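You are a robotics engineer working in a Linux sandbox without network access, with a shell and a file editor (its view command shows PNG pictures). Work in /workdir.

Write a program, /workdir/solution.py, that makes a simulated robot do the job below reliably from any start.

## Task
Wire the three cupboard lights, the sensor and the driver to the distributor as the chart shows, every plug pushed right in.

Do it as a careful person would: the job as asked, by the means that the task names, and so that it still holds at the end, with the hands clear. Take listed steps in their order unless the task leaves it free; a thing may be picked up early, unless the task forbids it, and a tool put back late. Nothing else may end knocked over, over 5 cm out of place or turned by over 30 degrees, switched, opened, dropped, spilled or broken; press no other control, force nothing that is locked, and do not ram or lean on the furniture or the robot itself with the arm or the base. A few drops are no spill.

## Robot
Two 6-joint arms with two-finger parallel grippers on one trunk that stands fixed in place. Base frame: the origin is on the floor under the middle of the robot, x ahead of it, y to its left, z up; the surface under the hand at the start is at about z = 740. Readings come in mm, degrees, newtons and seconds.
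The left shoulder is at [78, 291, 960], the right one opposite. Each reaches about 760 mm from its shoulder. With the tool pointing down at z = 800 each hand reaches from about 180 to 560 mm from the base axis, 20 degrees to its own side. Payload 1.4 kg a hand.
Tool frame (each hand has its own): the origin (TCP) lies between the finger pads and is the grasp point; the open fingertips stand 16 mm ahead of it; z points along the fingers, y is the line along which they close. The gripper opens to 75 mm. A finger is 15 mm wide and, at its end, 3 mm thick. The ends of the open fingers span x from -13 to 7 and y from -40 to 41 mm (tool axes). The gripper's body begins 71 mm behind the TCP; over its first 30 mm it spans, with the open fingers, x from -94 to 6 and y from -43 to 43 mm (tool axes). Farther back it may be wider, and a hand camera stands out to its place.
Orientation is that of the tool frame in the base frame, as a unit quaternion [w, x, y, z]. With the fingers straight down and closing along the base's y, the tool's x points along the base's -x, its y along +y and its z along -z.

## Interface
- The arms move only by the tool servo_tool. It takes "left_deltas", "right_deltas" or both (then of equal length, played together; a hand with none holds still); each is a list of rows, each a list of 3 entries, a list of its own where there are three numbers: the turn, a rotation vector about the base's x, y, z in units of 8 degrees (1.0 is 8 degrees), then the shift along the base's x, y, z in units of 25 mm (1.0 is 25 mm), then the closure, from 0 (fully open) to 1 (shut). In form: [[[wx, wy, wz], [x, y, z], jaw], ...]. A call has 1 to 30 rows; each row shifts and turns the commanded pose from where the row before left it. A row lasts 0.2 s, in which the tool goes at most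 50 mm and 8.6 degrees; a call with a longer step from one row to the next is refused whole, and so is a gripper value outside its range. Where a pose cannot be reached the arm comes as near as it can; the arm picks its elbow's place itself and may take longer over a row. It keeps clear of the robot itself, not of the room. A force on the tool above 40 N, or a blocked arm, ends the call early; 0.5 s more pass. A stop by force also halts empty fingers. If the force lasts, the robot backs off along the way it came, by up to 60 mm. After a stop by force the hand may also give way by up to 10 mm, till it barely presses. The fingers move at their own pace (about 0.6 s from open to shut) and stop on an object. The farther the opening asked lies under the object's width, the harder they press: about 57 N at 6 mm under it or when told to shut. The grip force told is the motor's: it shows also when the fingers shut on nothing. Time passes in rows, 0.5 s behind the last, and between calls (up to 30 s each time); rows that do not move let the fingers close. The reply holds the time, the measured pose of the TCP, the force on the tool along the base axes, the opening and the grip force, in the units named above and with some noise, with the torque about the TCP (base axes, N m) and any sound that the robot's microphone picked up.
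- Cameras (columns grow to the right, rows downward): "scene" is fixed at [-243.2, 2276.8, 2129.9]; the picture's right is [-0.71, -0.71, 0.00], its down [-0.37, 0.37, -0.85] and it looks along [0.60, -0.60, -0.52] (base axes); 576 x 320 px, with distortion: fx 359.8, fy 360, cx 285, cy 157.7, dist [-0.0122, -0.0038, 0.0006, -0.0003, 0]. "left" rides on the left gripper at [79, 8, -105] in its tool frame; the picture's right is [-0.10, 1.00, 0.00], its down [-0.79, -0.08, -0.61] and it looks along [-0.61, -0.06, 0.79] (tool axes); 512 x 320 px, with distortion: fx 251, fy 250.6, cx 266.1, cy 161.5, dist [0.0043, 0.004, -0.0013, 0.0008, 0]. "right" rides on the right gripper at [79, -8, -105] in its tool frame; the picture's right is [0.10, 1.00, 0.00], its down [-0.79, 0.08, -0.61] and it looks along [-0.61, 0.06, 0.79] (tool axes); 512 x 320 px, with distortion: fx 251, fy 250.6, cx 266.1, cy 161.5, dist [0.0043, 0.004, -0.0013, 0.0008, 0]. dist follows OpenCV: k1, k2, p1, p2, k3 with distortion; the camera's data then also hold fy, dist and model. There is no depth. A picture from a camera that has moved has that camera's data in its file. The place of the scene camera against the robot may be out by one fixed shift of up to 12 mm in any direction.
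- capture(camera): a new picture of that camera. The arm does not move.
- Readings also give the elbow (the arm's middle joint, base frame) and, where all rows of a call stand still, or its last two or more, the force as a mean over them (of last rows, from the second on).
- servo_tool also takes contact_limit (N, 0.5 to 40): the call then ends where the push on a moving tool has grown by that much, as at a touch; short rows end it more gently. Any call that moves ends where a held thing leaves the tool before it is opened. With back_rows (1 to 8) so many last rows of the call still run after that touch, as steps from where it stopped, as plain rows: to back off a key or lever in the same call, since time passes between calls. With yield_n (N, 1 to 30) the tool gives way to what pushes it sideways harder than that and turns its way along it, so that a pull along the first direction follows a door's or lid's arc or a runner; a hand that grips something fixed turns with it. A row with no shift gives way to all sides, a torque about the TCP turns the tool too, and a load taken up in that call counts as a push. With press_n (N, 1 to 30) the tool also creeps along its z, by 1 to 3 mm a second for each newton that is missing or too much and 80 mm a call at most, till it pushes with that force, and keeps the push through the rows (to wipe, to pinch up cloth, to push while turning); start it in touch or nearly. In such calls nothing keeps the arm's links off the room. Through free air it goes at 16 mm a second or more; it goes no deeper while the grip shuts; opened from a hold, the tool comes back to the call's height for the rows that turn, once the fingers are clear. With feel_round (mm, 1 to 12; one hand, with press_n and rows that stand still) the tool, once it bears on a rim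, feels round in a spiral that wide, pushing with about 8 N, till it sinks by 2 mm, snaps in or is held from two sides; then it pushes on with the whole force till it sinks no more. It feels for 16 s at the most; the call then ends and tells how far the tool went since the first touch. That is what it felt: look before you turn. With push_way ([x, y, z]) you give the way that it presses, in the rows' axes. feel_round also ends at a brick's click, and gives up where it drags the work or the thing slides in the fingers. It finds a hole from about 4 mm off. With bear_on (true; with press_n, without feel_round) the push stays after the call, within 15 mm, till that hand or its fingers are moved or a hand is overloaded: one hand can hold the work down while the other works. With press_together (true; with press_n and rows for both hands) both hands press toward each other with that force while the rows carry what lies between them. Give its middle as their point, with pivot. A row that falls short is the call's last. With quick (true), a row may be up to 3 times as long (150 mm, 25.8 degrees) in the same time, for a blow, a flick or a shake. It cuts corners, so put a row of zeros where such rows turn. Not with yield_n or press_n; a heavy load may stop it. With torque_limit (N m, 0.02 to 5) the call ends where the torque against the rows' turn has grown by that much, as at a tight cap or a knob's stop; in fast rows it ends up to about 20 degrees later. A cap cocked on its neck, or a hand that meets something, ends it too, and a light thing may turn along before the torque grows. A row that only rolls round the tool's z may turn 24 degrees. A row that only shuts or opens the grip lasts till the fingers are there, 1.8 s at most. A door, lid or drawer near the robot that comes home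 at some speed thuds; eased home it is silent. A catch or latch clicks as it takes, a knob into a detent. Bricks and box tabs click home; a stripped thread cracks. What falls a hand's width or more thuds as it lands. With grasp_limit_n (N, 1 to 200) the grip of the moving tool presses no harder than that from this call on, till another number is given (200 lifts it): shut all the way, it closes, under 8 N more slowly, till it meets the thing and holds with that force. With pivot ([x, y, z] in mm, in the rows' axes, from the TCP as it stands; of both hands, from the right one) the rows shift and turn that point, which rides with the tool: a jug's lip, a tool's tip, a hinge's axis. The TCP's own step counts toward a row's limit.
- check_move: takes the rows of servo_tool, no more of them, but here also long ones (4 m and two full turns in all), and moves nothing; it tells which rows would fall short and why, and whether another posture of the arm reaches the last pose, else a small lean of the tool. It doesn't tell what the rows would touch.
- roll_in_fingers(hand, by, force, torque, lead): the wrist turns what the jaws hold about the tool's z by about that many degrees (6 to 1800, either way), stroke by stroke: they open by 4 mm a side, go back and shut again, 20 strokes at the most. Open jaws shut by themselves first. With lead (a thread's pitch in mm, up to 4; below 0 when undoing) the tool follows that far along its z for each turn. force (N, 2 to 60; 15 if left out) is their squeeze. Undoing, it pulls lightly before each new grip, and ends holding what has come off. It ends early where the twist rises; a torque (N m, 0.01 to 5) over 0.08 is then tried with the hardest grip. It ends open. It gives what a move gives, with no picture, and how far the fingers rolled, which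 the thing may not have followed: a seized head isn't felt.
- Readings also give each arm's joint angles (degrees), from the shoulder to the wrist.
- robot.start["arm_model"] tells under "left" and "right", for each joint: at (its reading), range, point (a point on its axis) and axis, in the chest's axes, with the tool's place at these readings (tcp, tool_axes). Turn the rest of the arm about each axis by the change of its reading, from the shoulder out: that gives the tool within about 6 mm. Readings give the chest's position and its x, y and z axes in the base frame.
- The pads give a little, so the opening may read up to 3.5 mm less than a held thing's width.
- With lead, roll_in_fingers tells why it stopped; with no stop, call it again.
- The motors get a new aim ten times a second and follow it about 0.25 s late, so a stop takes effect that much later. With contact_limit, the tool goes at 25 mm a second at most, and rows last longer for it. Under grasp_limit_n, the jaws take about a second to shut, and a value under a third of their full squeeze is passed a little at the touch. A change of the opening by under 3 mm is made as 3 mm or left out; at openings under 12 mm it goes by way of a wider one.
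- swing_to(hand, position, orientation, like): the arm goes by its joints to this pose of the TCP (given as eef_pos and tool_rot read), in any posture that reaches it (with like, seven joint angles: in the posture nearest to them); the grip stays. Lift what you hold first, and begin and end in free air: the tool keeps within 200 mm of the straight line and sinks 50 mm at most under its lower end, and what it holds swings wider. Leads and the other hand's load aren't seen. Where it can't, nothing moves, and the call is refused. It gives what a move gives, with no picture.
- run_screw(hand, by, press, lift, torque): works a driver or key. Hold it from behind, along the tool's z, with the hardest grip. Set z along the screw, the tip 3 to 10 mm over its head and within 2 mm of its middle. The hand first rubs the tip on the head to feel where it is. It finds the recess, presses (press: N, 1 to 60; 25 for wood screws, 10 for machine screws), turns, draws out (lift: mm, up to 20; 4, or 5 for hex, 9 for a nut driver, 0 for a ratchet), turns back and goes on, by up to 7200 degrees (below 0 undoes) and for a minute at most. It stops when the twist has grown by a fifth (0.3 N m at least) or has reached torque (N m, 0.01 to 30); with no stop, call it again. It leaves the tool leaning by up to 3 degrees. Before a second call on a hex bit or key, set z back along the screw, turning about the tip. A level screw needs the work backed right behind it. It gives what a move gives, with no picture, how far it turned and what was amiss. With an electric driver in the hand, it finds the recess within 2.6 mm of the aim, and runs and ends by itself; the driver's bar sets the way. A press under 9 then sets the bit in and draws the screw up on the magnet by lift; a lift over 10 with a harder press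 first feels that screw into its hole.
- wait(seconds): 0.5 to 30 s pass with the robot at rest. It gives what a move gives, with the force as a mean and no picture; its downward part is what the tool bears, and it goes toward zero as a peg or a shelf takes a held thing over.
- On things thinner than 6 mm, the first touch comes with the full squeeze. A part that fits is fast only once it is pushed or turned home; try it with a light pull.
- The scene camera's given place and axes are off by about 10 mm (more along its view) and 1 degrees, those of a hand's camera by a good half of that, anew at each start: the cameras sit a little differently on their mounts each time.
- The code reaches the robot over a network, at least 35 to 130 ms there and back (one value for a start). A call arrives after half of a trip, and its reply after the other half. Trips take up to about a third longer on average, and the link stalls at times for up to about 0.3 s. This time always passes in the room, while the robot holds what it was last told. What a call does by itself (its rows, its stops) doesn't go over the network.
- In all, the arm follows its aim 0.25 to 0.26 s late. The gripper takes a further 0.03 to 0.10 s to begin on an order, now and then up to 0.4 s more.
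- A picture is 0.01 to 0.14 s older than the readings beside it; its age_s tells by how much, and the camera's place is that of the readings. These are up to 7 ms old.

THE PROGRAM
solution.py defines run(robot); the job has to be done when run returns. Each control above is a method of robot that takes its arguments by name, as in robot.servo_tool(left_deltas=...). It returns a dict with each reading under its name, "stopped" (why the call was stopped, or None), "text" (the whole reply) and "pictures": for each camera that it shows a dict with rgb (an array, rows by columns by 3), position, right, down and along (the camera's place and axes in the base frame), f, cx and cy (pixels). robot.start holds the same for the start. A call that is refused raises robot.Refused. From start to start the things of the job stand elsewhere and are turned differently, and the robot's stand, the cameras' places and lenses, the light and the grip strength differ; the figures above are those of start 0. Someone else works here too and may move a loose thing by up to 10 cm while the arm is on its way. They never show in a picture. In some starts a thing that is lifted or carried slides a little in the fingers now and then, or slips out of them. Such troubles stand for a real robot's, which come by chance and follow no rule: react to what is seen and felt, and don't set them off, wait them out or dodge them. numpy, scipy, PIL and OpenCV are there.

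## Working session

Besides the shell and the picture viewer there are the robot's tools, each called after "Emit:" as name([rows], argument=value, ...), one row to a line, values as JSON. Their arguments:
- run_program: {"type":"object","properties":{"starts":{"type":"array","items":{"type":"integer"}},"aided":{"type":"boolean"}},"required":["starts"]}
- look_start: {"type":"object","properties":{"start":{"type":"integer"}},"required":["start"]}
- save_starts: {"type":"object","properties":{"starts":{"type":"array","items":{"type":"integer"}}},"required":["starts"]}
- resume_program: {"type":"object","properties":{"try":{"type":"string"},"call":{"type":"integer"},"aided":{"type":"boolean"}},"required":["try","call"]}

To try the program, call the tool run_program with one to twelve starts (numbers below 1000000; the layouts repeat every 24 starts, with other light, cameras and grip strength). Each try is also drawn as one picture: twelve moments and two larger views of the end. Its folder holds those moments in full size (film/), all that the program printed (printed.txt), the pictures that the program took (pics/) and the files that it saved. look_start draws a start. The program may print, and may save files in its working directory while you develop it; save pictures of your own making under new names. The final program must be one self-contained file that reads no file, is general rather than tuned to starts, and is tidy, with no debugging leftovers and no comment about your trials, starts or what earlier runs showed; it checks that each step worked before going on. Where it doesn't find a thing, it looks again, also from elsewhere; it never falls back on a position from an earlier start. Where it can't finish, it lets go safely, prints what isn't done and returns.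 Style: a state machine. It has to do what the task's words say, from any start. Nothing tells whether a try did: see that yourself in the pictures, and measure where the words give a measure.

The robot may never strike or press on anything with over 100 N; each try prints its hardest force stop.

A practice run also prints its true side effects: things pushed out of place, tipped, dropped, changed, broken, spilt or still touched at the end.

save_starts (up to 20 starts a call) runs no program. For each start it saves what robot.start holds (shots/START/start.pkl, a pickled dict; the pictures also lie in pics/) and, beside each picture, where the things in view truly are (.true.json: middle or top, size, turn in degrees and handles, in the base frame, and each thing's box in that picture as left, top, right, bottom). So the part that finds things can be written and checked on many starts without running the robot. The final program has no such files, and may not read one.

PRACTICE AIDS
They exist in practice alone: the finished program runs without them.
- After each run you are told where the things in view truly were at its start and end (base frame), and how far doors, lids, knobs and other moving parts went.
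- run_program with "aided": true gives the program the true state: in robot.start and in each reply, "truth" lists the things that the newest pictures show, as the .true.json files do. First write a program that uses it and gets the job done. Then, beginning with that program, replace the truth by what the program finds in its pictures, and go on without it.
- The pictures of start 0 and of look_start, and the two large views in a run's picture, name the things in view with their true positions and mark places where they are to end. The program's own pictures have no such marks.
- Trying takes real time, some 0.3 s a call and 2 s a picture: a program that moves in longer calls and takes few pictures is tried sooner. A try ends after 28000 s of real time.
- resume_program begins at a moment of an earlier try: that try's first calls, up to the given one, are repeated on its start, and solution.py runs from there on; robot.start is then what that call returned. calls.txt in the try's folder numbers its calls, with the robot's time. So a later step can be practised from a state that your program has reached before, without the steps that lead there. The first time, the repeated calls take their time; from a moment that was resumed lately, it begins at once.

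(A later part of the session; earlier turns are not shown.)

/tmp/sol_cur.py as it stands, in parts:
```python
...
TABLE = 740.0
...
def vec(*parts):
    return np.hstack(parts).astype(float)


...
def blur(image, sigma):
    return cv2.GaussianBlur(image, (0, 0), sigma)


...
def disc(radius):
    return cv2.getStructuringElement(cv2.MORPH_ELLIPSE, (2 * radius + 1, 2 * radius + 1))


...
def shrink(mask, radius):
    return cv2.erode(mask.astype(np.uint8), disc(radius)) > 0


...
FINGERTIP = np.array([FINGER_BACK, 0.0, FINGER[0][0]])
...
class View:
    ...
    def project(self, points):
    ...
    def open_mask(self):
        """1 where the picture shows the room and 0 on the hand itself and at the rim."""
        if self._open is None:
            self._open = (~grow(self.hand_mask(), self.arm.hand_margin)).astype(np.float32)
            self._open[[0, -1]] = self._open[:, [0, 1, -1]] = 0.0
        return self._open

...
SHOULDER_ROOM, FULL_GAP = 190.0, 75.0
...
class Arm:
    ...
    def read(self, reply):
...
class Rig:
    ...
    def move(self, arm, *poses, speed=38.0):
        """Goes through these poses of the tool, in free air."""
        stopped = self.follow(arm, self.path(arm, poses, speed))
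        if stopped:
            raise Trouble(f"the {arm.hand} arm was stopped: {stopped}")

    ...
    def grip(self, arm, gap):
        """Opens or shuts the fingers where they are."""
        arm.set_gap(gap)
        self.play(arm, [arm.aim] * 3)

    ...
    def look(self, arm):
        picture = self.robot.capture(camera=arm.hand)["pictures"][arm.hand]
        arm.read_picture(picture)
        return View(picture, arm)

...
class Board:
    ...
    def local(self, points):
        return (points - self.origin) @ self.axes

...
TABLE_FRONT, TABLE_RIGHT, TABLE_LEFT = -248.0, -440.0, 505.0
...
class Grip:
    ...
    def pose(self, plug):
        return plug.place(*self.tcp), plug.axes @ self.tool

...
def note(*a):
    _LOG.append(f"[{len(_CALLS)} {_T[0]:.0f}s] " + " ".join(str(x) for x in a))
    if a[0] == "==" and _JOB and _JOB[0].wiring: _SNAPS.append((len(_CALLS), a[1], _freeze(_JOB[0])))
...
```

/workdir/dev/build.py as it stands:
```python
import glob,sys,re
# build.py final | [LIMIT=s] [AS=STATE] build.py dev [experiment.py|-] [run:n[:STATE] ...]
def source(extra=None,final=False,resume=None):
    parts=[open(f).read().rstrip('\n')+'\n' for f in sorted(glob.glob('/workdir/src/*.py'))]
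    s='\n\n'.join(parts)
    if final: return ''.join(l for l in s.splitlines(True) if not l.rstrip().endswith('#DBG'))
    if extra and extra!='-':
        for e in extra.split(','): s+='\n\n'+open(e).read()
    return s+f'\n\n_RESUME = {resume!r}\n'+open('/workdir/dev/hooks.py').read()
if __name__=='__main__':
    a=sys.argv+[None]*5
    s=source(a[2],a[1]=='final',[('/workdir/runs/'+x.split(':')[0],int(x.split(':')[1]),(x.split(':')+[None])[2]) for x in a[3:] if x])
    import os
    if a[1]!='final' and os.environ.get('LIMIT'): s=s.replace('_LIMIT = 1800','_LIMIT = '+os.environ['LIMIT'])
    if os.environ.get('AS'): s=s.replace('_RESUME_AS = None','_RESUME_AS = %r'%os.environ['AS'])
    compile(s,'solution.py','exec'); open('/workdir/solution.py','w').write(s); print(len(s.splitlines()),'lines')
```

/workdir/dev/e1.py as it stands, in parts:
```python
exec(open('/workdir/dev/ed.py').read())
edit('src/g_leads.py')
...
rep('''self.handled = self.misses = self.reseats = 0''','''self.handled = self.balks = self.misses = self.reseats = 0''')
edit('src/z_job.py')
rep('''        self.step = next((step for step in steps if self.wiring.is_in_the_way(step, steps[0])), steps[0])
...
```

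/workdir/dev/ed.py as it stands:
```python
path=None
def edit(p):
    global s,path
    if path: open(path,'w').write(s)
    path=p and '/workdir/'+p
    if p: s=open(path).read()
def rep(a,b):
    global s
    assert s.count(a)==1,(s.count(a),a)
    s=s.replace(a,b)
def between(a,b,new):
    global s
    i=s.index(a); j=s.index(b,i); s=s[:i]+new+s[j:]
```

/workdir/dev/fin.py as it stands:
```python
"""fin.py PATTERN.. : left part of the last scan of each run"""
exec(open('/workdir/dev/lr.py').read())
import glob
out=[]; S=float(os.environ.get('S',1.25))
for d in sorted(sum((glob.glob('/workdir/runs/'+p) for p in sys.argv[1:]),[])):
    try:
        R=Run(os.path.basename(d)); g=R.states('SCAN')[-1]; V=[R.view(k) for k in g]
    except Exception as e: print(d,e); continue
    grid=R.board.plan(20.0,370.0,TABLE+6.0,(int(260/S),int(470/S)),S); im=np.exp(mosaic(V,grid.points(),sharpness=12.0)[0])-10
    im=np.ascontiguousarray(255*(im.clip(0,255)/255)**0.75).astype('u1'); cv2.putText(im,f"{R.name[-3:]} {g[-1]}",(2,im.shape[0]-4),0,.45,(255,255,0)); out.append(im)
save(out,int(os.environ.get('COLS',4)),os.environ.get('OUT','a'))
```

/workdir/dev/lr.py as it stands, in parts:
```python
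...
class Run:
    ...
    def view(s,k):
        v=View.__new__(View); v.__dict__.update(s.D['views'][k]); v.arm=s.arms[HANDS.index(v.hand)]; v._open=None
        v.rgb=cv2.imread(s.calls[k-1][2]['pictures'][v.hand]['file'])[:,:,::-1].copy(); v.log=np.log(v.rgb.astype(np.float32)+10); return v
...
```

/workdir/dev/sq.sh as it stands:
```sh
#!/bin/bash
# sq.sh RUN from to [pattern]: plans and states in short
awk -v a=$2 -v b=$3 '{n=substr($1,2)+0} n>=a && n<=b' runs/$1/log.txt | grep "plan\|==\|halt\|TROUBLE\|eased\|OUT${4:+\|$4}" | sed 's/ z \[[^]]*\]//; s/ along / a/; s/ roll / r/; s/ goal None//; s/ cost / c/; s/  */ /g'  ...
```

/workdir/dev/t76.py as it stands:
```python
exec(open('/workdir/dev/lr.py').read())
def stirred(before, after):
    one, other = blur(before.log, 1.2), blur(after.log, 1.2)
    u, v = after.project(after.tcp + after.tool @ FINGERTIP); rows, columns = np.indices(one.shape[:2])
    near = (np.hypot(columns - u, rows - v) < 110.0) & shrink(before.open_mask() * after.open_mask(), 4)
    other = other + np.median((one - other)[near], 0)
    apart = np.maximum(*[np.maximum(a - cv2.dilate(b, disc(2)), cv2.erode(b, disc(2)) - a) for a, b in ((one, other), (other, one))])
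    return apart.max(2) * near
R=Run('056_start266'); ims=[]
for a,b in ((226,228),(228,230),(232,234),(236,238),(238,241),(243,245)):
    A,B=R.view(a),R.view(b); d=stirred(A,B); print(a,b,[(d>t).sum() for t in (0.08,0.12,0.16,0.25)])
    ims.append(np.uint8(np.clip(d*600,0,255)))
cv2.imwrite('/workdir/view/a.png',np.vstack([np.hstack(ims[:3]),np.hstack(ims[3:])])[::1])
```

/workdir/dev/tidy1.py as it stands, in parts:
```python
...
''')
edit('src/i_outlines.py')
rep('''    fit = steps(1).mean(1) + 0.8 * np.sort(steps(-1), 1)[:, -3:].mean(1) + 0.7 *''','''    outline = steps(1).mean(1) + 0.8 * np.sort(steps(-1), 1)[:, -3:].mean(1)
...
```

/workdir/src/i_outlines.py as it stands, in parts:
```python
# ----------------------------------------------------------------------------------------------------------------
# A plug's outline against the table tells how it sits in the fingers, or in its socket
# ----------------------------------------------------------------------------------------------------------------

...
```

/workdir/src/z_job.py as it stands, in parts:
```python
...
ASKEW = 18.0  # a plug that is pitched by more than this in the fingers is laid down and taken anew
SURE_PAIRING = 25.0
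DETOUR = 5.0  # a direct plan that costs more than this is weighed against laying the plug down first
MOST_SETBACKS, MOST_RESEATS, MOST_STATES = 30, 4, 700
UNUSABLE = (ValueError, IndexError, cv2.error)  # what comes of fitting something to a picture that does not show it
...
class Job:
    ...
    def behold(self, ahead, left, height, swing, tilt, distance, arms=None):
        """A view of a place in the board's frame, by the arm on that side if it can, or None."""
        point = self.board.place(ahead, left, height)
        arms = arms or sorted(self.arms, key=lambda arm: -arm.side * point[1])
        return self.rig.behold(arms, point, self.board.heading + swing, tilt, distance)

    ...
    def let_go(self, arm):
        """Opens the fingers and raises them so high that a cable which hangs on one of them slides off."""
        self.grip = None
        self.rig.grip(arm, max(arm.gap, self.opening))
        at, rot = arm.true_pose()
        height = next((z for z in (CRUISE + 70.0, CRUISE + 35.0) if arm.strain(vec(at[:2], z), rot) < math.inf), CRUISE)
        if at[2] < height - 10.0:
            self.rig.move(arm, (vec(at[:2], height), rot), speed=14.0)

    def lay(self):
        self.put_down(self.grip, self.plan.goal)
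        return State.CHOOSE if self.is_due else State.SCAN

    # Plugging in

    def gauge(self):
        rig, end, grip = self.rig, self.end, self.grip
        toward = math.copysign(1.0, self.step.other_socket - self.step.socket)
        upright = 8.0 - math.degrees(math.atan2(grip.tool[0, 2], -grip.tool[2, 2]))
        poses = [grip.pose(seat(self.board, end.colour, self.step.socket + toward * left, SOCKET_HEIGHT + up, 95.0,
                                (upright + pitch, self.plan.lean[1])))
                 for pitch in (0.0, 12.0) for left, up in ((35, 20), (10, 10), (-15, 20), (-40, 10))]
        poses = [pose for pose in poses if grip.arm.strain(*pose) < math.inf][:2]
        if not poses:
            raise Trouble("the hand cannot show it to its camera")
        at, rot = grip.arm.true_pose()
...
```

```bash
cd /workdir; cat > /tmp/e3.py <<'E'
exec(open('/workdir/dev/ed.py').read())
edit('src/i_outlines.py')
rep("""# A plug's outline against the table tells how it sits in the fingers, or in its socket
""","""# Outlines against the table tell how a plug sits in the fingers or in its socket, and whether the fingers are free
""")
edit(None)
open('/workdir/src/i_outlines.py','a').write('''

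def stirred(before, after):
    """How many pixels beyond the fingertips differ between two views from the same pose."""
    one, other = blur(before.log, 1.2), blur(after.log, 1.2)
    (u, v), (rows, columns) = after.project(after.tcp + after.tool @ FINGERTIP), np.indices(one.shape[:2])
    near = (np.hypot(columns - u, rows - v) < 110.0) & (rows < v - 8.0) & shrink(before.open_mask(), 4)
    other += np.median((one - other)[near], 0)
    apart = np.maximum(one - cv2.dilate(other, disc(2)), cv2.erode(other, disc(2)) - one)
    return np.sum(apart.max(2)[near] > 0.16)
''')
edit('src/z_job.py')
rep('''            self.rig.move(arm, (vec(at[:2], height), rot), speed=14.0)

''','''            self.rig.move(arm, (vec(at[:2], height), rot), speed=14.0)
        if self.wiring:
            self.shed(arm)

    def shed(self, arm):
        """Shuts the raised fingers. If a cable moves with them, they open and shut over the table until it is off."""
        for _ in range(MOST_SHEDS):
            before = self.rig.look(arm)
            self.rig.grip(arm, 0.0)
            after = self.rig.look(arm); note("stirred", stirred(before, after))  #DBG
            if stirred(before, self.rig.look(arm)) < STIRRED:
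                return
            left = np.clip(self.board.local(before.tcp)[1], TABLE_RIGHT + 200.0, TABLE_LEFT - 200.0)
            self.behold(-110.0, left, TABLE, 0.0, 0.0, 230.0, [arm])
            self.rig.grip(arm, FULL_GAP)
        print(f"A cable may still hang on the {arm.hand} hand.")

''')
rep('''            after = self.rig.look(arm); note("stirred", stirred(before, after))  #DBG
            if stirred(before, self.rig.look(arm)) < STIRRED:
''','''            after = self.rig.look(arm)
            note("stirred", stirred(before, after))  #DBG
            if stirred(before, after) < STIRRED:
''')
rep('''SURE_PAIRING = 25.0
''','''STIRRED = 150  # so many pixels move with the fingers if a cable hangs on one of them
SURE_PAIRING = 25.0
''')
rep("MOST_SETBACKS, MOST_RESEATS, MOST_STATES = 30, 4, 700","MOST_SETBACKS, MOST_RESEATS, MOST_SHEDS, MOST_STATES = 30, 4, 8, 700")
edit(None)
E
python3 /tmp/e3.py; python3 - <<'E'
exec(open('/workdir/dev/lr.py').read())
R=Run('056_start266')
for a,b in ((226,228),(230,228),(232,234),(236,238),(243,245)): print(a,b,stirred(R.view(a),R.view(b)))
E
python3 dev/build.py final; python3 dev/unused.py; grep -n "== " runs/054_start266/log.txt | sed -n 14,22p; LIMIT=2600 python3 dev/build.py dev - 054_start266:201:INSERT
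```

```text
226 228 1507
230 228 1488
232 234 2034
236 238 0
243 245 0
2391 lines
never read: ['PICK', '_', '__bool__', '__init__', 'choose', 'draw', 'finish', 'gauge', 'insert', 'inspect', 'lay', 'pick', 'recover', 'reseat', 'tug', 'verify']
undefined: ['refusal', 'trouble']
long: []
76:[156 241s] == PICK
84:[165 254s] == LAY
85:[169 264s] == SCAN
90:[186 284s] == CHOOSE
93:[186 284s] == INSPECT
96:[190 298s] == PICK
102:[197 310s] == GAUGE
104:[201 318s] == INSERT
128:[224 358s] == SCAN
2555 lines
```

Emit:
resume_program(try="054_start266", call=201)

```text
start 266: the program ran to its end; ended at 1575 s after 777 calls; force stops 0; side effects: none; picture: runs/057_start266/film.png
truly, at the start (base frame, mm): white lead middle [349.0, 94.0, 742.0]; white plug middle [393.0, 324.0, 746.0], turned -95.0 degrees; white plug middle [307.0, -138.0, 746.0], turned 74.0 degrees; white lead middle [364.0, 30.0, 743.0]; white plug middle [342.0, 264.0, 746.0], turned -79.0 degrees; white plug middle [360.0, -204.0, 746.0], turned 56.0 degrees; white lead middle [416.0, 101.0, 742.0]; white plug middle [458.0, 333.0, 746.0], turned -138.0 degrees; white plug middle [373.0, -132.0, 746.0], turned 86.0 degrees; black lead middle [441.0, 27.0, 744.0]; black plug middle [390.0, 170.0, 747.0], turned -65.0 degrees; black plug middle [471.0, -124.0, 746.0], turned -180.0 degrees; red lead middle [434.0, -286.0, 747.0]; red plug middle [350.0, -299.0, 746.0], turned 65.0 degrees; manifold leaflet middle [709.0, -260.0, 873.0], turned 90.0 degrees
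truly, at the end (base frame, mm): white lead middle [374.0, -157.0, 756.0]; white plug middle [468.0, -120.0, 771.0], turned -94.0 degrees; white plug middle [468.0, -295.0, 771.0], turned 62.0 degrees; white lead middle [378.0, 55.0, 758.0]; white plug middle [468.0, 224.0, 771.0], turned -142.0 degrees; white plug middle [468.0, -88.0, 771.0], turned 162.0 degrees; white lead middle [379.0, 91.0, 754.0]; white plug middle [468.0, 141.0, 771.0], turned 22.0 degrees; white plug middle [468.0, -24.0, 771.0], turned 77.0 degrees; black lead middle [403.0, 52.0, 754.0]; black plug middle [470.0, 67.0, 771.0], turned 148.0 degrees; black plug middle [470.0, 8.0, 771.0], turned 90.0 degrees; red lead middle [407.0, -179.0, 754.0]; red plug middle [468.0, -152.0, 771.0], turned -73.0 degrees; blue rag middle [38.0, -729.0, 843.0], its own corners [[142.0, -609.0, 843.0], [-75.0, -623.0, 844.0], [-63.0, -842.0, 843.0], [155.0, -829.0, 844.0]], 100% lying open
Could not see how the plug sits in the fingers: it hangs askew in the fingers.
Could not plug it in: the plug does not go home.
Could not pick up the plug: something lies under the fingers.
Could not pick up the plug: something lies under the fingers.
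Done: all nine plugs are in.
```

```bash
cd /workdir; python3 dev/build.py final; grep "stirred\|TROUBLE\|margin" runs/057_start266/log.txt | cut -c1-100 | tr '\n' ';'; python3 dev/fin.py '057_*' > /dev/null
```

```text
2391 lines
[226 359s] stirred 860;[232 364s] stirred 0;[249 384s] margin 100;[280 437s] stirred 0;[297 456s] margin 118;[332 529s] stirred 0;[349 550s] margin 46;[366 588s] stirred 0;[383 610s] margin 46;[414 666s] stirred 0;[431 685s] margin 120;[447 725s] stirred 3;[464 744s] margin 120;[502 817s] stirred 0;[519 836s] margin 999;[555 900s] stirred 0;[572 920s] margin 999;[593 971s] stirred 0;[593 971s] margin 999;[612 1002s] TROUBLE GAUGE it hangs askew in the fingers;[620 1016s] stirred 12;[624 1019s] stirred 0;[641 1039s] margin 999;[661 1085s] stirred 0;[661 1085s] margin 999;[724 1193s] TROUBLE INSERT the plug does not go home;[729 1199s] stirred 0;[746 1219s] margin 999;[778 1278s] stirred 0;[795 1299s] margin 999;[829 1355s] stirred 0;[846 1375s] margin 999;[853 1392s] TROUBLE PICK something lies under the fingers;[858 1398s] stirred 1;[875 1419s] margin 999;[886 1443s] TROUBLE PICK something lies under the fingers;[891 1449s] stirred 0;[908 1470s] margin 999;[942 1532s] stirred 508;[948 1537s] stirred 0;
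```

View /workdir/view/a.png

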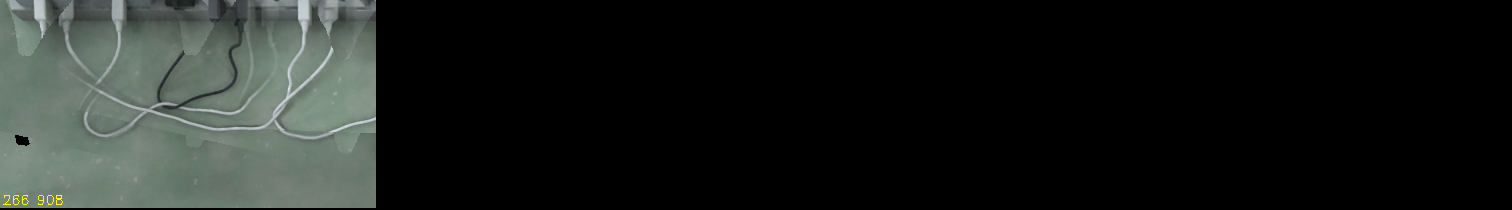

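```bash
cd /workdir; G=0.7 python3 dev/pic.py 057_start266 0.8 3 915-948; dev/sq.sh 057_start266 640 730 | cut -c1-220
```

```text
[641 1039s] == CHOOSE
[641 1039s] plan black [-107. 81.] -45 to 80.0 left c0.2 PICK a-3 r0 > INSPECT
[645 1052s] plan black [-107. 80.] 134 to 80.0 right c3.9 rev PICK a-3 r0.0 goal ([-168.0, 18.0], -132) > PICK > LAY > CHOOSE
[661 1085s] plan black [-165. 19.] -131 to 80.0 left c0.3 PICK a-3 r0 > INSPECT
[665 1096s] plan black [-155. 2.] 64 to 80.0 right c0.3 PICK a-3 r0 > PICK > GAUGE > INSERT
[696 1152s] eased [18.66 0.9 -2.58] [-6.8 -3.9 2.1] 12.0  > GAUGE > INSERT
[721 1189s] eased [14.13 -0.23 -3.56] [-9.6 -3.2 4.7] 12.0 
[724 1193s] TROUBLE INSERT the plug does not go home > RECOVER > SCAN
```

View /workdir/view/a.png

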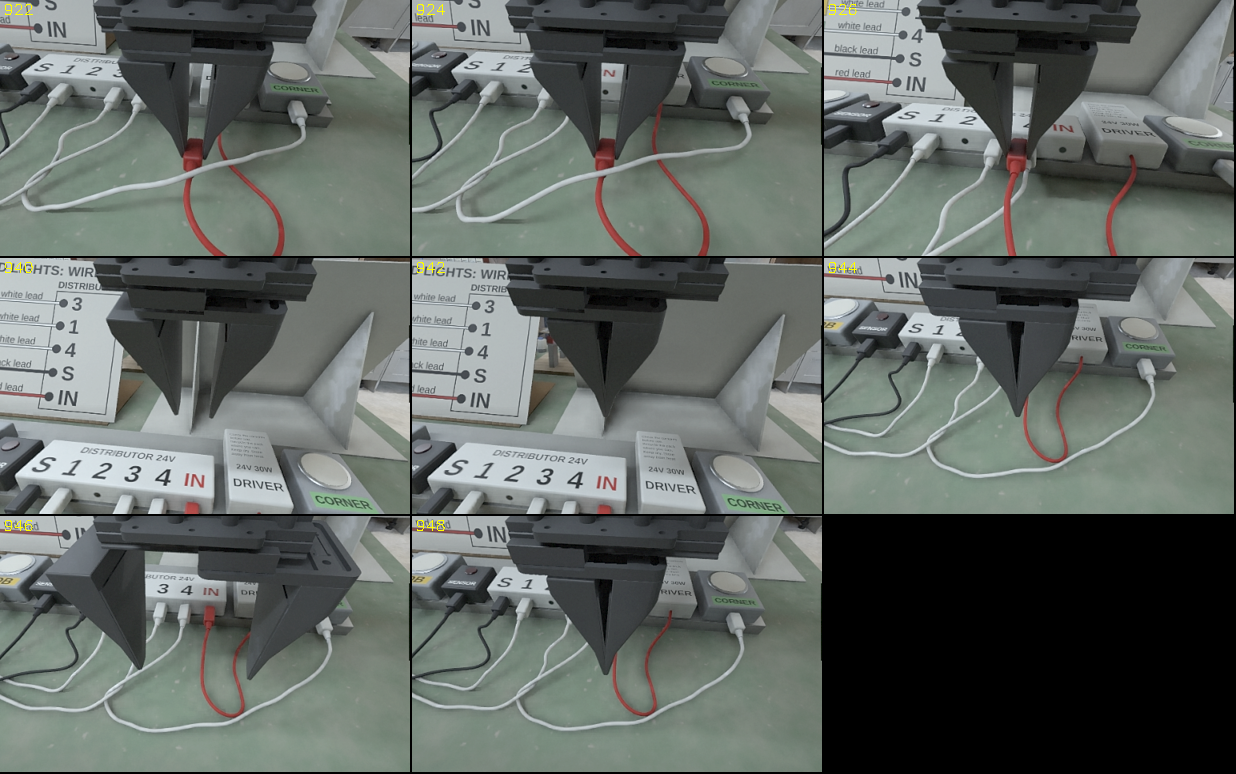

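```bash
cd /workdir; rm -rf old/src058; cp -r src old/src058; python3 dev/build.py final; cp solution.py old/final058.py; LIMIT=3000 python3 dev/build.py dev -
```

```text
2391 lines
2555 lines
```

Emit:
run_program(starts=[274,276,278,279,280,281,282,283,285,286,288,289])

```text
start 274: the program ran to its end; ended at 1233 s after 756 calls; force stops 0; side effects: none; picture: runs/058_start274/film.png
truly, at the start (base frame, mm): white lead middle [291.0, 89.0, 742.0]; white plug middle [302.0, 325.0, 746.0], turned -86.0 degrees; white plug middle [282.0, -147.0, 746.0], turned 77.0 degrees; white lead middle [337.0, 51.0, 742.0]; white plug middle [351.0, 287.0, 746.0], turned -102.0 degrees; white plug middle [325.0, -185.0, 746.0], turned 67.0 degrees; white lead middle [460.0, 168.0, 742.0]; white plug middle [446.0, 403.0, 746.0], turned -109.0 degrees; white plug middle [473.0, -68.0, 746.0], turned 77.0 degrees; black lead middle [457.0, 40.0, 744.0]; black plug middle [471.0, 193.0, 747.0], turned -93.0 degrees; black plug middle [438.0, -113.0, 746.0], turned 173.0 degrees; red lead middle [425.0, -253.0, 747.0]; red plug middle [338.0, -296.0, 746.0], turned 16.0 degrees
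truly, at the end (base frame, mm): white lead middle [349.0, -162.0, 753.0]; white plug middle [468.0, -70.0, 771.0], turned -68.0 degrees; white plug middle [468.0, -245.0, 771.0], turned 179.0 degrees; white lead middle [369.0, 114.0, 756.0]; white plug middle [468.0, 274.0, 771.0], turned -60.0 degrees; white plug middle [468.0, -37.0, 771.0], turned 143.0 degrees; white lead middle [364.0, 150.0, 751.0]; white plug middle [468.0, 191.0, 771.0], turned -43.0 degrees; white plug middle [468.0, 26.0, 771.0], turned -38.0 degrees; black lead middle [388.0, 94.0, 758.0]; black plug middle [470.0, 117.0, 771.0], turned 144.0 degrees; black plug middle [470.0, 58.0, 771.0], turned -63.0 degrees; red lead middle [404.0, -136.0, 758.0]; red plug middle [468.0, -102.0, 771.0], turned -154.0 degrees; blue rag middle [38.0, -679.0, 843.0], its own corners [[142.0, -559.0, 843.0], [-75.0, -573.0, 844.0], [-63.0, -792.0, 843.0], [155.0, -779.0, 844.0]], 100% lying open
Done: all nine plugs are in.

start 276: the program ran to its end; ended at 1192 s after 703 calls; force stops 0; side effects: none; picture: runs/058_start276/film.png
truly, at the start (base frame, mm): white lead middle [311.0, 198.0, 742.0]; white plug middle [315.0, -37.0, 746.0], turned 80.0 degrees; white lead middle [301.0, 101.0, 743.0]; white plug middle [334.0, 333.0, 746.0], turned 167.0 degrees; white plug middle [274.0, -133.0, 746.0], turned 73.0 degrees; white lead middle [401.0, 166.0, 742.0]; white plug middle [404.0, 402.0, 746.0], turned -112.0 degrees; white plug middle [398.0, -70.0, 746.0], turned 72.0 degrees; black lead middle [456.0, 103.0, 743.0]; black plug middle [442.0, 256.0, 746.0], turned -107.0 degrees; black plug middle [468.0, -50.0, 746.0], turned 106.0 degrees; red lead middle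 [436.0, -198.0, 747.0]; red plug middle [359.0, -231.0, 746.0], turned 40.0 degrees; wiring chart middle [710.0, 283.0, 872.0], turned -87.0 degrees
truly, at the end (base frame, mm): white lead middle [372.0, 172.0, 752.0]; white plug middle [468.0, 12.0, 771.0], turned 83.0 degrees; white lead middle [348.0, -99.0, 754.0]; white plug middle [468.0, -20.0, 771.0], turned -152.0 degrees; white plug middle [467.0, -195.0, 772.0], turned 175.0 degrees; white lead middle [410.0, 195.0, 756.0]; white plug middle [468.0, 241.0, 771.0], turned -160.0 degrees; white plug middle [468.0, 76.0, 771.0], turned -162.0 degrees; black lead middle [388.0, 147.0, 758.0]; black plug middle [470.0, 167.0, 771.0], turned 158.0 degrees; black plug middle [470.0, 108.0, 771.0], turned 67.0 degrees; red lead middle [405.0, -88.0, 758.0]; red plug middle [468.0, -52.0, 771.0], turned 134.0 degrees; blue rag middle [38.0, -629.0, 843.0], its own corners [[142.0, -509.0, 843.0], [-75.0, -523.0, 844.0], [-63.0, -742.0, 843.0], [155.0, -729.0, 844.0]], 100% lying open
Done: all nine plugs are in.

start 278: the program ran to its end; ended at 1140 s after 689 calls; force stops 0; side effects: none; picture: runs/058_start278/film.png
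truly, at the start (base frame, mm): white lead middle [353.0, 39.0, 742.0]; white plug middle [306.0, 270.0, 746.0], turned -69.0 degrees; white plug middle [402.0, -192.0, 746.0], turned 89.0 degrees; white lead middle [417.0, 160.0, 743.0]; white plug middle [468.0, 390.0, 746.0], turned -93.0 degrees; white plug middle [350.0, -65.0, 747.0], turned 69.0 degrees; white lead middle [371.0, 128.0, 742.0]; white plug middle [339.0, 361.0, 746.0], turned -107.0 degrees; white plug middle [406.0, -105.0, 746.0], turned 88.0 degrees; black lead middle [440.0, 82.0, 744.0]; black plug middle [391.0, 227.0, 747.0], turned -69.0 degrees; black plug middle [470.0, -68.0, 746.0], turned -158.0 degrees; red lead middle [418.0, -189.0, 747.0]; red plug middle [321.0, -207.0, 746.0], turned 75.0 degrees; blue rag middle [38.0, -629.0, 843.0], its own corners [[143.0, -509.0, 843.0], [-75.0, -523.0, 844.0], [-62.0, -742.0, 843.0], [155.0, -729.0, 844.0]], 100% lying open
truly, at the end (base frame, mm): white lead middle [348.0, -108.0, 753.0]; white plug middle [467.0, -20.0, 771.0], turned 80.0 degrees; white plug middle [468.0, -195.0, 771.0], turned -178.0 degrees; white lead middle [364.0, 160.0, 753.0]; white plug middle [468.0, 76.0, 771.0], turned 12.0 degrees; white lead middle [393.0, 174.0, 751.0]; white plug middle [468.0, 12.0, 771.0], turned -15.0 degrees; black lead middle [388.0, 137.0, 757.0]; black plug middle [470.0, 167.0, 771.0], turned 163.0 degrees; black plug middle [470.0, 108.0, 771.0], turned -60.0 degrees; red lead middle [405.0, -84.0, 756.0]; red plug middle [468.0, -52.0, 771.0], turned 168.0 degrees; blue rag middle [38.0, -629.0, 843.0], its own corners [[143.0, -509.0, 843.0], [-75.0, -523.0, 844.0], [-62.0, -742.0, 843.0], [155.0, -729.0, 844.0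]], 100% lying open
Done: all nine plugs are in.

start 279: the program ran to its end; ended at 1274 s after 785 calls; force stops 0; side effects: none; picture: runs/058_start279/film.png
truly, at the start (base frame, mm): white lead middle [321.0, 155.0, 742.0]; white plug middle [328.0, 391.0, 746.0], turned -78.0 degrees; white plug middle [310.0, -81.0, 746.0], turned 75.0 degrees; white lead middle [303.0, 65.0, 743.0]; white plug middle [326.0, 299.0, 750.0], turned 4.0 degrees; white plug middle [281.0, -171.0, 746.0], turned 20.0 degrees; white lead middle [376.0, 69.0, 742.0]; white plug middle [366.0, 305.0, 746.0], turned -109.0 degrees; white plug middle [385.0, -168.0, 746.0], turned 75.0 degrees; black lead middle [437.0, 57.0, 743.0]; black plug middle [446.0, 210.0, 746.0], turned -115.0 degrees; black plug middle [426.0, -96.0, 746.0], turned 97.0 degrees; red lead middle [426.0, -235.0, 747.0]; red plug middle [341.0, -237.0, 746.0], turned 55.0 degrees; manifold leaflet middle [709.0, -210.0, 873.0], turned 90.0 degrees
truly, at the end (base frame, mm): white lead middle [372.0, 119.0, 752.0]; white plug middle [468.0, 275.0, 771.0], turned 37.0 degrees; white plug middle [468.0, -38.0, 771.0], turned 6.0 degrees; white lead middle [349.0, -157.0, 754.0]; white plug middle [468.0, -70.0, 771.0], turned -99.0 degrees; white plug middle [468.0, -245.0, 772.0], turned 169.0 degrees; white lead middle [411.0, 99.0, 761.0]; white plug middle [468.0, 191.0, 771.0], turned 90.0 degrees; white plug middle [467.0, 25.0, 771.0], turned 34.0 degrees; black lead middle [387.0, 94.0, 758.0]; black plug middle [471.0, 117.0, 771.0], turned 163.0 degrees; black plug middle [470.0, 58.0, 771.0], turned 40.0 degrees; red lead middle [406.0, -131.0, 754.0]; red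 plug middle [468.0, -102.0, 771.0], turned -6.0 degrees; blue rag middle [38.0, -679.0, 843.0], its own corners [[142.0, -559.0, 843.0], [-75.0, -573.0, 844.0], [-63.0, -792.0, 843.0], [155.0, -779.0, 844.0]], 100% lying open
Could not pick up the plug: something lies under the fingers.
Could not see how the plug sits in the fingers: it hangs askew in the fingers.
Done: all nine plugs are in.

start 280: the program ran to its end; ended at 1192 s after 720 calls; force stops 0; side effects: none; picture: runs/058_start280/film.png
truly, at the start (base frame, mm): white lead middle [282.0, 125.0, 742.0]; white plug middle [270.0, 360.0, 746.0], turned -81.0 degrees; white plug middle [296.0, -111.0, 746.0], turned 83.0 degrees; white lead middle [472.0, 194.0, 742.0]; white plug middle [476.0, 431.0, 746.0], turned -100.0 degrees; white plug middle [468.0, -42.0, 746.0], turned 65.0 degrees; white lead middle [419.0, 74.0, 742.0]; white plug middle [373.0, 303.0, 746.0], turned -84.0 degrees; white plug middle [466.0, -156.0, 746.0], turned 79.0 degrees; black lead middle [395.0, 162.0, 744.0]; black plug middle [412.0, 314.0, 746.0], turned -48.0 degrees; black plug middle [376.0, 10.0, 746.0], turned 45.0 degrees; red lead middle [431.0, -188.0, 747.0]; red plug middle [348.0, -200.0, 746.0], turned 67.0 degrees; manifold leaflet middle [709.0, -160.0, 873.0], turned 90.0 degrees
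truly, at the end (base frame, mm): white lead middle [349.0, -114.0, 753.0]; white plug middle [468.0, -20.0, 771.0], turned 155.0 degrees; white plug middle [468.0, -195.0, 771.0], turned -76.0 degrees; white lead middle [365.0, 174.0, 752.0]; white plug middle [468.0, 76.0, 771.0], turned 69.0 degrees; white lead middle [385.0, 158.0, 751.0]; white plug middle [468.0, 12.0, 771.0], turned 71.0 degrees; black lead middle [388.0, 143.0, 757.0]; black plug middle [470.0, 167.0, 771.0], turned -179.0 degrees; black plug middle [470.0, 108.0, 771.0], turned 86.0 degrees; red lead middle [405.0, -81.0, 757.0]; red plug middle [468.0, -53.0, 772.0], turned -149.0 degrees; blue rag middle [38.0, -629.0, 843.0], its own corners [[142.0, -509.0, 843.0], [-75.0, -523.0, 844.0], [-63.0, -742.0, 843.0], [155.0, -729.0, 844.0]], 100% lying open
Done: all nine plugs are in.

start 281: the program ran to its end; ended at 1343 s after 798 calls; force stops 0; side effects: none; picture: runs/058_start281/film.png
truly, at the start (base frame, mm): white lead middle [371.0, 158.0, 743.0]; white plug middle [426.0, 388.0, 746.0], turned -68.0 degrees; white plug middle [304.0, -68.0, 746.0], turned 18.0 degrees; white lead middle [328.0, 100.0, 742.0]; white plug middle [325.0, 336.0, 746.0], turned -102.0 degrees; white plug middle [336.0, -135.0, 746.0], turned 66.0 degrees; white lead middle [312.0, 53.0, 744.0]; white plug middle [264.0, 283.0, 746.0], turned -101.0 degrees; white plug middle [379.0, -172.0, 746.0], turned -144.0 degrees; black lead middle [445.0, 73.0, 743.0]; black plug middle [420.0, 224.0, 746.0], turned -103.0 degrees; black plug middle [468.0, -79.0, 746.0], turned 110.0 degrees; red lead middle [415.0, -199.0, 747.0]; red plug middle [318.0, -240.0, 746.0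], turned 24.0 degrees; manifold leaflet middle [709.0, -160.0, 873.0], turned 90.0 degrees
truly, at the end (base frame, mm): white lead middle [353.0, 159.0, 751.0]; white plug middle [467.0, 75.0, 771.0], turned 30.0 degrees; white lead middle [371.0, 168.0, 756.0]; white plug middle [468.0, 12.0, 771.0], turned 74.0 degrees; white lead middle [412.0, -44.0, 758.0]; white plug middle [467.0, -20.0, 771.0], turned 67.0 degrees; white plug middle [468.0, -195.0, 771.0], turned -94.0 degrees; black lead middle [388.0, 145.0, 758.0]; black plug middle [470.0, 167.0, 771.0], turned 152.0 degrees; black plug middle [470.0, 108.0, 771.0], turned 50.0 degrees; red lead middle [405.0, -92.0, 758.0]; red plug middle [468.0, -52.0, 771.0], turned 171.0 degrees; blue rag middle [38.0, -629.0, 843.0], its own corners [[143.0, -509.0, 843.0], [-75.0, -523.0, 844.0], [-62.0, -742.0, 843.0], [155.0, -729.0, 844.0]], 100% lying open
Could not pick up the plug: something lies under the fingers.
Done: all nine plugs are in.

start 282: the program ran to its end; ended at 1147 s after 680 calls; force stops 0; side effects: none; picture: runs/058_start282/film.png
truly, at the start (base frame, mm): white lead middle [330.0, 193.0, 743.0]; white plug middle [336.0, 428.0, 746.0], turned 180.0 degrees; white plug middle [327.0, -42.0, 746.0], turned 118.0 degrees; white lead middle [306.0, 107.0, 742.0]; white plug middle [343.0, 340.0, 746.0], turned -161.0 degrees; white plug middle [282.0, -127.0, 746.0], turned 64.0 degrees; white lead middle [429.0, 124.0, 742.0]; white plug middle [448.0, 360.0, 746.0], turned -119.0 degrees; white plug middle [411.0, -111.0, 746.0], turned 63.0 degrees; black lead middle [440.0, 107.0, 743.0]; black plug middle [450.0, 260.0, 746.0], turned 141.0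 degrees; black plug middle [426.0, -47.0, 746.0], turned -113.0 degrees; red lead middle [438.0, -192.0, 747.0]; red plug middle [361.0, -211.0, 746.0], turned 52.0 degrees; blue rag middle [38.0, -629.0, 843.0], its own corners [[143.0, -509.0, 843.0], [-75.0, -523.0, 844.0], [-62.0, -742.0, 843.0], [155.0, -729.0, 844.0]], 100% lying open
truly, at the end (base frame, mm): white lead middle [374.0, 159.0, 756.0]; white plug middle [468.0, 12.0, 771.0], turned 32.0 degrees; white lead middle [366.0, -70.0, 753.0]; white plug middle [468.0, -20.0, 771.0], turned 129.0 degrees; white plug middle [468.0, -195.0, 771.0], turned -115.0 degrees; white lead middle [354.0, 179.0, 752.0]; white plug middle [468.0, 76.0, 771.0], turned 54.0 degrees; black lead middle [395.0, 155.0, 755.0]; black plug middle [470.0, 167.0, 771.0], turned 157.0 degrees; black plug middle [470.0, 108.0, 771.0], turned 45.0 degrees; red lead middle [405.0, -83.0, 756.0]; red plug middle [468.0, -52.0, 772.0], turned -158.0 degrees; blue rag middle [38.0, -629.0, 843.0], its own corners [[143.0, -509.0, 843.0], [-75.0, -523.0, 844.0], [-62.0, -742.0, 843.0], [155.0, -729.0, 844.0]], 100% lying open
Done: all nine plugs are in.

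start 283: the program ran to its end; ended at 1632 s after 976 calls; force stops 1, the hardest at 40 N; side effects: none; picture: runs/058_start283/film.png
truly, at the start (base frame, mm): white lead middle [279.0, 34.0, 742.0]; white plug middle [289.0, 270.0, 746.0], turned -86.0 degrees; white plug middle [270.0, -203.0, 746.0], turned 77.0 degrees; white lead middle [327.0, 133.0, 742.0]; white plug middle [297.0, 368.0, 746.0], turned -91.0 degrees; white plug middle [357.0, -101.0, 746.0], turned 78.0 degrees; white lead middle [372.0, 131.0, 742.0]; white plug middle [335.0, 365.0, 746.0], turned -102.0 degrees; white plug middle [409.0, -102.0, 746.0], turned 82.0 degrees; black lead middle [431.0, 107.0, 743.0]; black plug middle [414.0, 260.0, 746.0], turned -106.0 degrees; black plug middle [446.0, -46.0, 746.0], turned 107.0 degrees; red lead middle [428.0, -204.0, 747.0]; red plug middle [345.0, -248.0, 746.0], turned 21.0 degrees; wiring chart middle [724.0, 285.0, 872.0], turned -86.0 degrees
truly, at the end (base frame, mm): white lead middle [348.0, -111.0, 753.0]; white plug middle [467.0, -20.0, 771.0], turned 130.0 degrees; white plug middle [468.0, -195.0, 771.0], turned 6.0 degrees; white lead middle [400.0, 134.0, 771.0]; white plug middle [468.0, 12.0, 771.0], turned -152.0 degrees; white lead middle [410.0, 168.0, 751.0]; white plug middle [468.0, 75.0, 771.0], turned 74.0 degrees; black lead middle [395.0, 124.0, 754.0]; black plug middle [470.0, 167.0, 771.0], turned 154.0 degrees; black plug middle [470.0, 108.0, 771.0], turned 78.0 degrees; red lead middle [425.0, -45.0, 759.0]; red plug middle [468.0, -52.0, 771.0], turned 10.0 degrees; blue rag middle [38.0, -629.0, 843.0], its own corners [[142.0, -509.0, 843.0], [-75.0, -523.0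, 844.0], [-63.0, -742.0, 843.0], [155.0, -729.0, 844.0]], 100% lying open
Could not see how the plug sits in the fingers: it hangs askew in the fingers.
Could not let go and get clear: the left arm was stopped: stopped in row 3 (left hand): the force on the tool passed its limit at 40 N (the readings are from after the stop); the commanded pose is now the measured one.
A white plug has come out of its socket.
Could not plug it in: the plug does not go home.
Done: all nine plugs are in.

start 285: the program ran to its end; ended at 1179 s after 730 calls; force stops 0; side effects: none; picture: runs/058_start285/film.png
truly, at the start (base frame, mm): white lead middle [279.0, 136.0, 742.0]; white plug middle [301.0, 371.0, 746.0], turned -89.0 degrees; white plug middle [258.0, -99.0, 746.0], turned 74.0 degrees; white lead middle [319.0, 99.0, 742.0]; white plug middle [334.0, 335.0, 746.0], turned -102.0 degrees; white plug middle [305.0, -136.0, 746.0], turned 67.0 degrees; white lead middle [380.0, 45.0, 742.0]; white plug middle [381.0, 281.0, 746.0], turned -111.0 degrees; white plug middle [378.0, -191.0, 746.0], turned 72.0 degrees; black lead middle [442.0, 26.0, 743.0]; black plug middle [414.0, 176.0, 746.0], turned -102.0 degrees; black plug middle [467.0, -126.0, 746.0], turned 111.0 degrees; red lead middle [429.0, -204.0, 747.0]; red plug middle [344.0, -252.0, 746.0], turned 27.0 degrees; wiring chart middle [748.0, 300.0, 872.0], turned -89.0 degrees
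truly, at the end (base frame, mm): white lead middle [348.0, -111.0, 753.0]; white plug middle [468.0, -20.0, 771.0], turned -109.0 degrees; white plug middle [468.0, -195.0, 772.0], turned -173.0 degrees; white lead middle [372.0, 169.0, 753.0]; white plug middle [468.0, 325.0, 771.0], turned -161.0 degrees; white plug middle [468.0, 12.0, 771.0], turned 131.0 degrees; white lead middle [429.0, 120.0, 750.0]; white plug middle [468.0, 241.0, 771.0], turned 16.0 degrees; white plug middle [468.0, 76.0, 771.0], turned 157.0 degrees; black lead middle [386.0, 141.0, 764.0]; black plug middle [470.0, 167.0, 771.0], turned -90.0 degrees; black plug middle [470.0, 108.0, 771.0], turned 90.0 degrees; red lead middle [405.0, -84.0, 758.0]; red plug middle [468.0, -52.0, 771.0], turned 155.0 degrees; blue rag middle [38.0, -629.0, 843.0], its own corners [[143.0, -509.0, 843.0], [-75.0, -523.0, 844.0], [-62.0, -742.0, 843.0], [155.0, -729.0, 844.0]], 100% lying open
Done: all nine plugs are in.

start 286: the program ran to its end; ended at 1177 s after 721 calls; force stops 0; side effects: none; picture: runs/058_start286/film.png
truly, at the start (base frame, mm): white lead middle [263.0, 122.0, 742.0]; white plug middle [255.0, 358.0, 746.0], turned -82.0 degrees; white plug middle [273.0, -115.0, 746.0], turned 82.0 degrees; white lead middle [333.0, 88.0, 742.0]; white plug middle [354.0, 323.0, 746.0], turned -104.0 degrees; white plug middle [314.0, -148.0, 746.0], turned 66.0 degrees; white lead middle [386.0, 77.0, 742.0]; white plug middle [385.0, 314.0, 746.0], turned -111.0 degrees; white plug middle [386.0, -159.0, 746.0], turned 73.0 degrees; black lead middle [455.0, 147.0, 743.0]; black plug middle [472.0, 300.0, 746.0], turned -119.0 degrees; black plug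 middle [435.0, -5.0, 746.0], turned 94.0 degrees; red lead middle [435.0, -194.0, 747.0]; red plug middle [356.0, -220.0, 746.0], turned 50.0 degrees; manifold leaflet middle [709.0, -160.0, 873.0], turned 90.0 degrees
truly, at the end (base frame, mm): white lead middle [348.0, -105.0, 753.0]; white plug middle [468.0, -20.0, 771.0], turned 163.0 degrees; white plug middle [468.0, -195.0, 771.0], turned -174.0 degrees; white lead middle [372.0, 168.0, 752.0]; white plug middle [468.0, 12.0, 771.0], turned -49.0 degrees; white lead middle [423.0, 123.0, 752.0]; white plug middle [468.0, 76.0, 771.0], turned -18.0 degrees; black lead middle [387.0, 143.0, 757.0]; black plug middle [470.0, 167.0, 771.0], turned 130.0 degrees; black plug middle [470.0, 108.0, 771.0], turned -44.0 degrees; red lead middle [405.0, -84.0, 760.0]; red plug middle [468.0, -52.0, 772.0], turned -160.0 degrees; blue rag middle [38.0, -629.0, 843.0], its own corners [[142.0, -509.0, 843.0], [-75.0, -523.0, 844.0], [-63.0, -742.0, 843.0], [155.0, -729.0, 844.0]], 100% lying open
Could not pick up the plug: something lies under the fingers.
Done: all nine plugs are in.

start 288: the program ran to its end; ended at 1173 s after 734 calls; force stops 0; side effects: none; picture: runs/058_start288/film.png
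truly, at the start (base frame, mm): white lead middle [280.0, 91.0, 742.0]; white plug middle [305.0, 326.0, 746.0], turned -90.0 degrees; white plug middle [257.0, -144.0, 746.0], turned 74.0 degrees; white lead middle [370.0, 23.0, 742.0]; white plug middle [360.0, 259.0, 746.0], turned -43.0 degrees; white plug middle [378.0, -213.0, 746.0], turned 49.0 degrees; white lead middle [387.0, 132.0, 742.0]; white plug middle [361.0, 367.0, 746.0], turned -106.0 degrees; white plug middle [412.0, -103.0, 746.0], turned 77.0 degrees; black lead middle [470.0, 166.0, 743.0]; black plug middle [469.0, 319.0, 746.0], turned -112.0 degrees; black plug middle [469.0, 12.0, 746.0], turned 101.0 degrees; red lead middle [401.0, -192.0, 747.0]; red plug middle [294.0, -222.0, 746.0], turned -170.0 degrees; wiring chart middle [725.0, 297.0, 872.0], turned -95.0 degrees
truly, at the end (base frame, mm): white lead middle [348.0, -103.0, 753.0]; white plug middle [468.0, -20.0, 771.0], turned 6.0 degrees; white plug middle [468.0, -195.0, 772.0], turned 174.0 degrees; white lead middle [399.0, 159.0, 767.0]; white plug middle [468.0, 12.0, 771.0], turned -71.0 degrees; white lead middle [411.0, 155.0, 752.0]; white plug middle [468.0, 76.0, 771.0], turned -160.0 degrees; black lead middle [388.0, 148.0, 757.0]; black plug middle [470.0, 167.0, 771.0], turned -175.0 degrees; black plug middle [470.0, 108.0, 771.0], turned -37.0 degrees; red lead middle [405.0, -94.0, 757.0]; red plug middle [468.0, -52.0, 771.0], turned 101.0 degrees; blue rag middle [38.0, -629.0, 843.0], its own corners [[142.0, -509.0, 843.0], [-75.0, -523.0, 844.0], [-63.0, -742.0, 843.0], [155.0, -729.0, 844.0]], 100% lying open
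Done: all nine plugs are in.

start 289: the program ran to its end; ended at 1247 s after 784 calls; force stops 0; side effects: none; picture: runs/058_start289/film.png
truly, at the start (base frame, mm): white lead middle [304.0, 142.0, 742.0]; white plug middle [313.0, 377.0, 746.0], turned -88.0 degrees; white plug middle [304.0, -93.0, 746.0], turned 80.0 degrees; white lead middle [297.0, 76.0, 743.0]; white plug middle [355.0, 299.0, 746.0], turned -122.0 degrees; white plug middle [266.0, -149.0, 746.0], turned 58.0 degrees; white lead middle [411.0, 117.0, 742.0]; white plug middle [441.0, 352.0, 746.0], turned -110.0 degrees; white plug middle [379.0, -117.0, 746.0], turned 61.0 degrees; black lead middle [419.0, 73.0, 744.0]; black plug middle [402.0, 224.0, 746.0], turned -88.0 degrees; black plug middle [424.0, -79.0, 746.0], turned 136.0 degrees; red lead middle [410.0, -192.0, 747.0]; red plug middle [305.0, -226.0, 746.0], turned 56.0 degrees; manifold leaflet middle [709.0, -160.0, 873.0], turned 90.0 degrees
truly, at the end (base frame, mm): white lead middle [399.0, 181.0, 764.0]; white plug middle [468.0, 325.0, 771.0], turned -64.0 degrees; white plug middle [468.0, 12.0, 771.0], turned 83.0 degrees; white lead middle [348.0, -105.0, 753.0]; white plug middle [468.0, -20.0, 771.0], turned 73.0 degrees; white plug middle [468.0, -195.0, 772.0], turned 175.0 degrees; white lead middle [427.0, 187.0, 753.0]; white plug middle [468.0, 241.0, 771.0], turned -70.0 degrees; white plug middle [468.0, 76.0, 771.0], turned 179.0 degrees; black lead middle [388.0, 142.0, 756.0]; black plug middle [470.0, 167.0, 771.0], turned 128.0 degrees; black plug middle [470.0, 108.0, 771.0], turned -27.0 degrees; red lead middle [404.0, -81.0, 756.0]; red plug middle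 [468.0, -52.0, 772.0], turned 164.0 degrees; blue rag middle [38.0, -629.0, 843.0], its own corners [[142.0, -509.0, 843.0], [-75.0, -523.0, 844.0], [-63.0, -742.0, 843.0], [155.0, -729.0, 844.0]], 100% lying open
Could not pick up the plug: a lead holds the right hand back.
Done: all nine plugs are in.
```

```bash
cd /workdir; python3 dev/build.py final; python3 dev/fin.py '058_*' >/dev/null; for d in runs/058_*; do echo $d $(grep margin $d/log.txt | awk '{print $4}' | tr '\n' ' ') "|" $(grep stirred $d/log.txt | awk '$4>20{print $1 $4}' | tr '\n' ' '); done
```

```text
2391 lines
runs/058_start274 38 93 120 120 120 71 120 120 120 120 999 999 999 999 999 | [2041905 [261148 [57421
runs/058_start276 70 70 120 115 104 117 120 120 120 119 999 999 999 999 | [10531
runs/058_start278 64 64 120 120 120 107 115 115 120 999 999 999 999 | [10664 [40038 [5581277
runs/058_start279 69 120 120 86 76 95 95 95 95 104 97 999 999 999 999 | [103106 [1361952 [142244 [148234 [2042645 [652500
runs/058_start280 28 49 49 84 113 120 112 120 120 120 999 999 999 999 | [447228
runs/058_start281 71 71 96 120 120 120 120 120 120 120 120 999 999 999 999 999 | [347243 [354460 [361118 [48052 [52951 [714301
runs/058_start282 70 93 82 105 47 48 120 120 999 999 999 999 | [160244 [2692932 [31098 [494766 [5991403 [6051074
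runs/058_start283 74 120 98 86 32 32 72 86 999 999 999 999 999 999 999 999 | [2791949 [2851136 [40847 [6473584 [6537502 [6597687 [6652448 [6716800 [6777129 [6835697
runs/058_start285 75 120 120 93 70 96 96 96 120 120 999 999 999 999 | [302452 [44177 [49688
runs/058_start286 73 120 120 92 65 93 96 110 106 999 999 999 999 | [108542 [3102330 [433279
runs/058_start288 71 71 120 112 88 110 116 116 120 120 999 999 999 999 | [105303 [245105 [2951166 [44740
runs/058_start289 68 120 113 77 120 120 120 120 120 120 999 999 999 999 999 | [147165 [2601830 [45948 [56094 [748245
```

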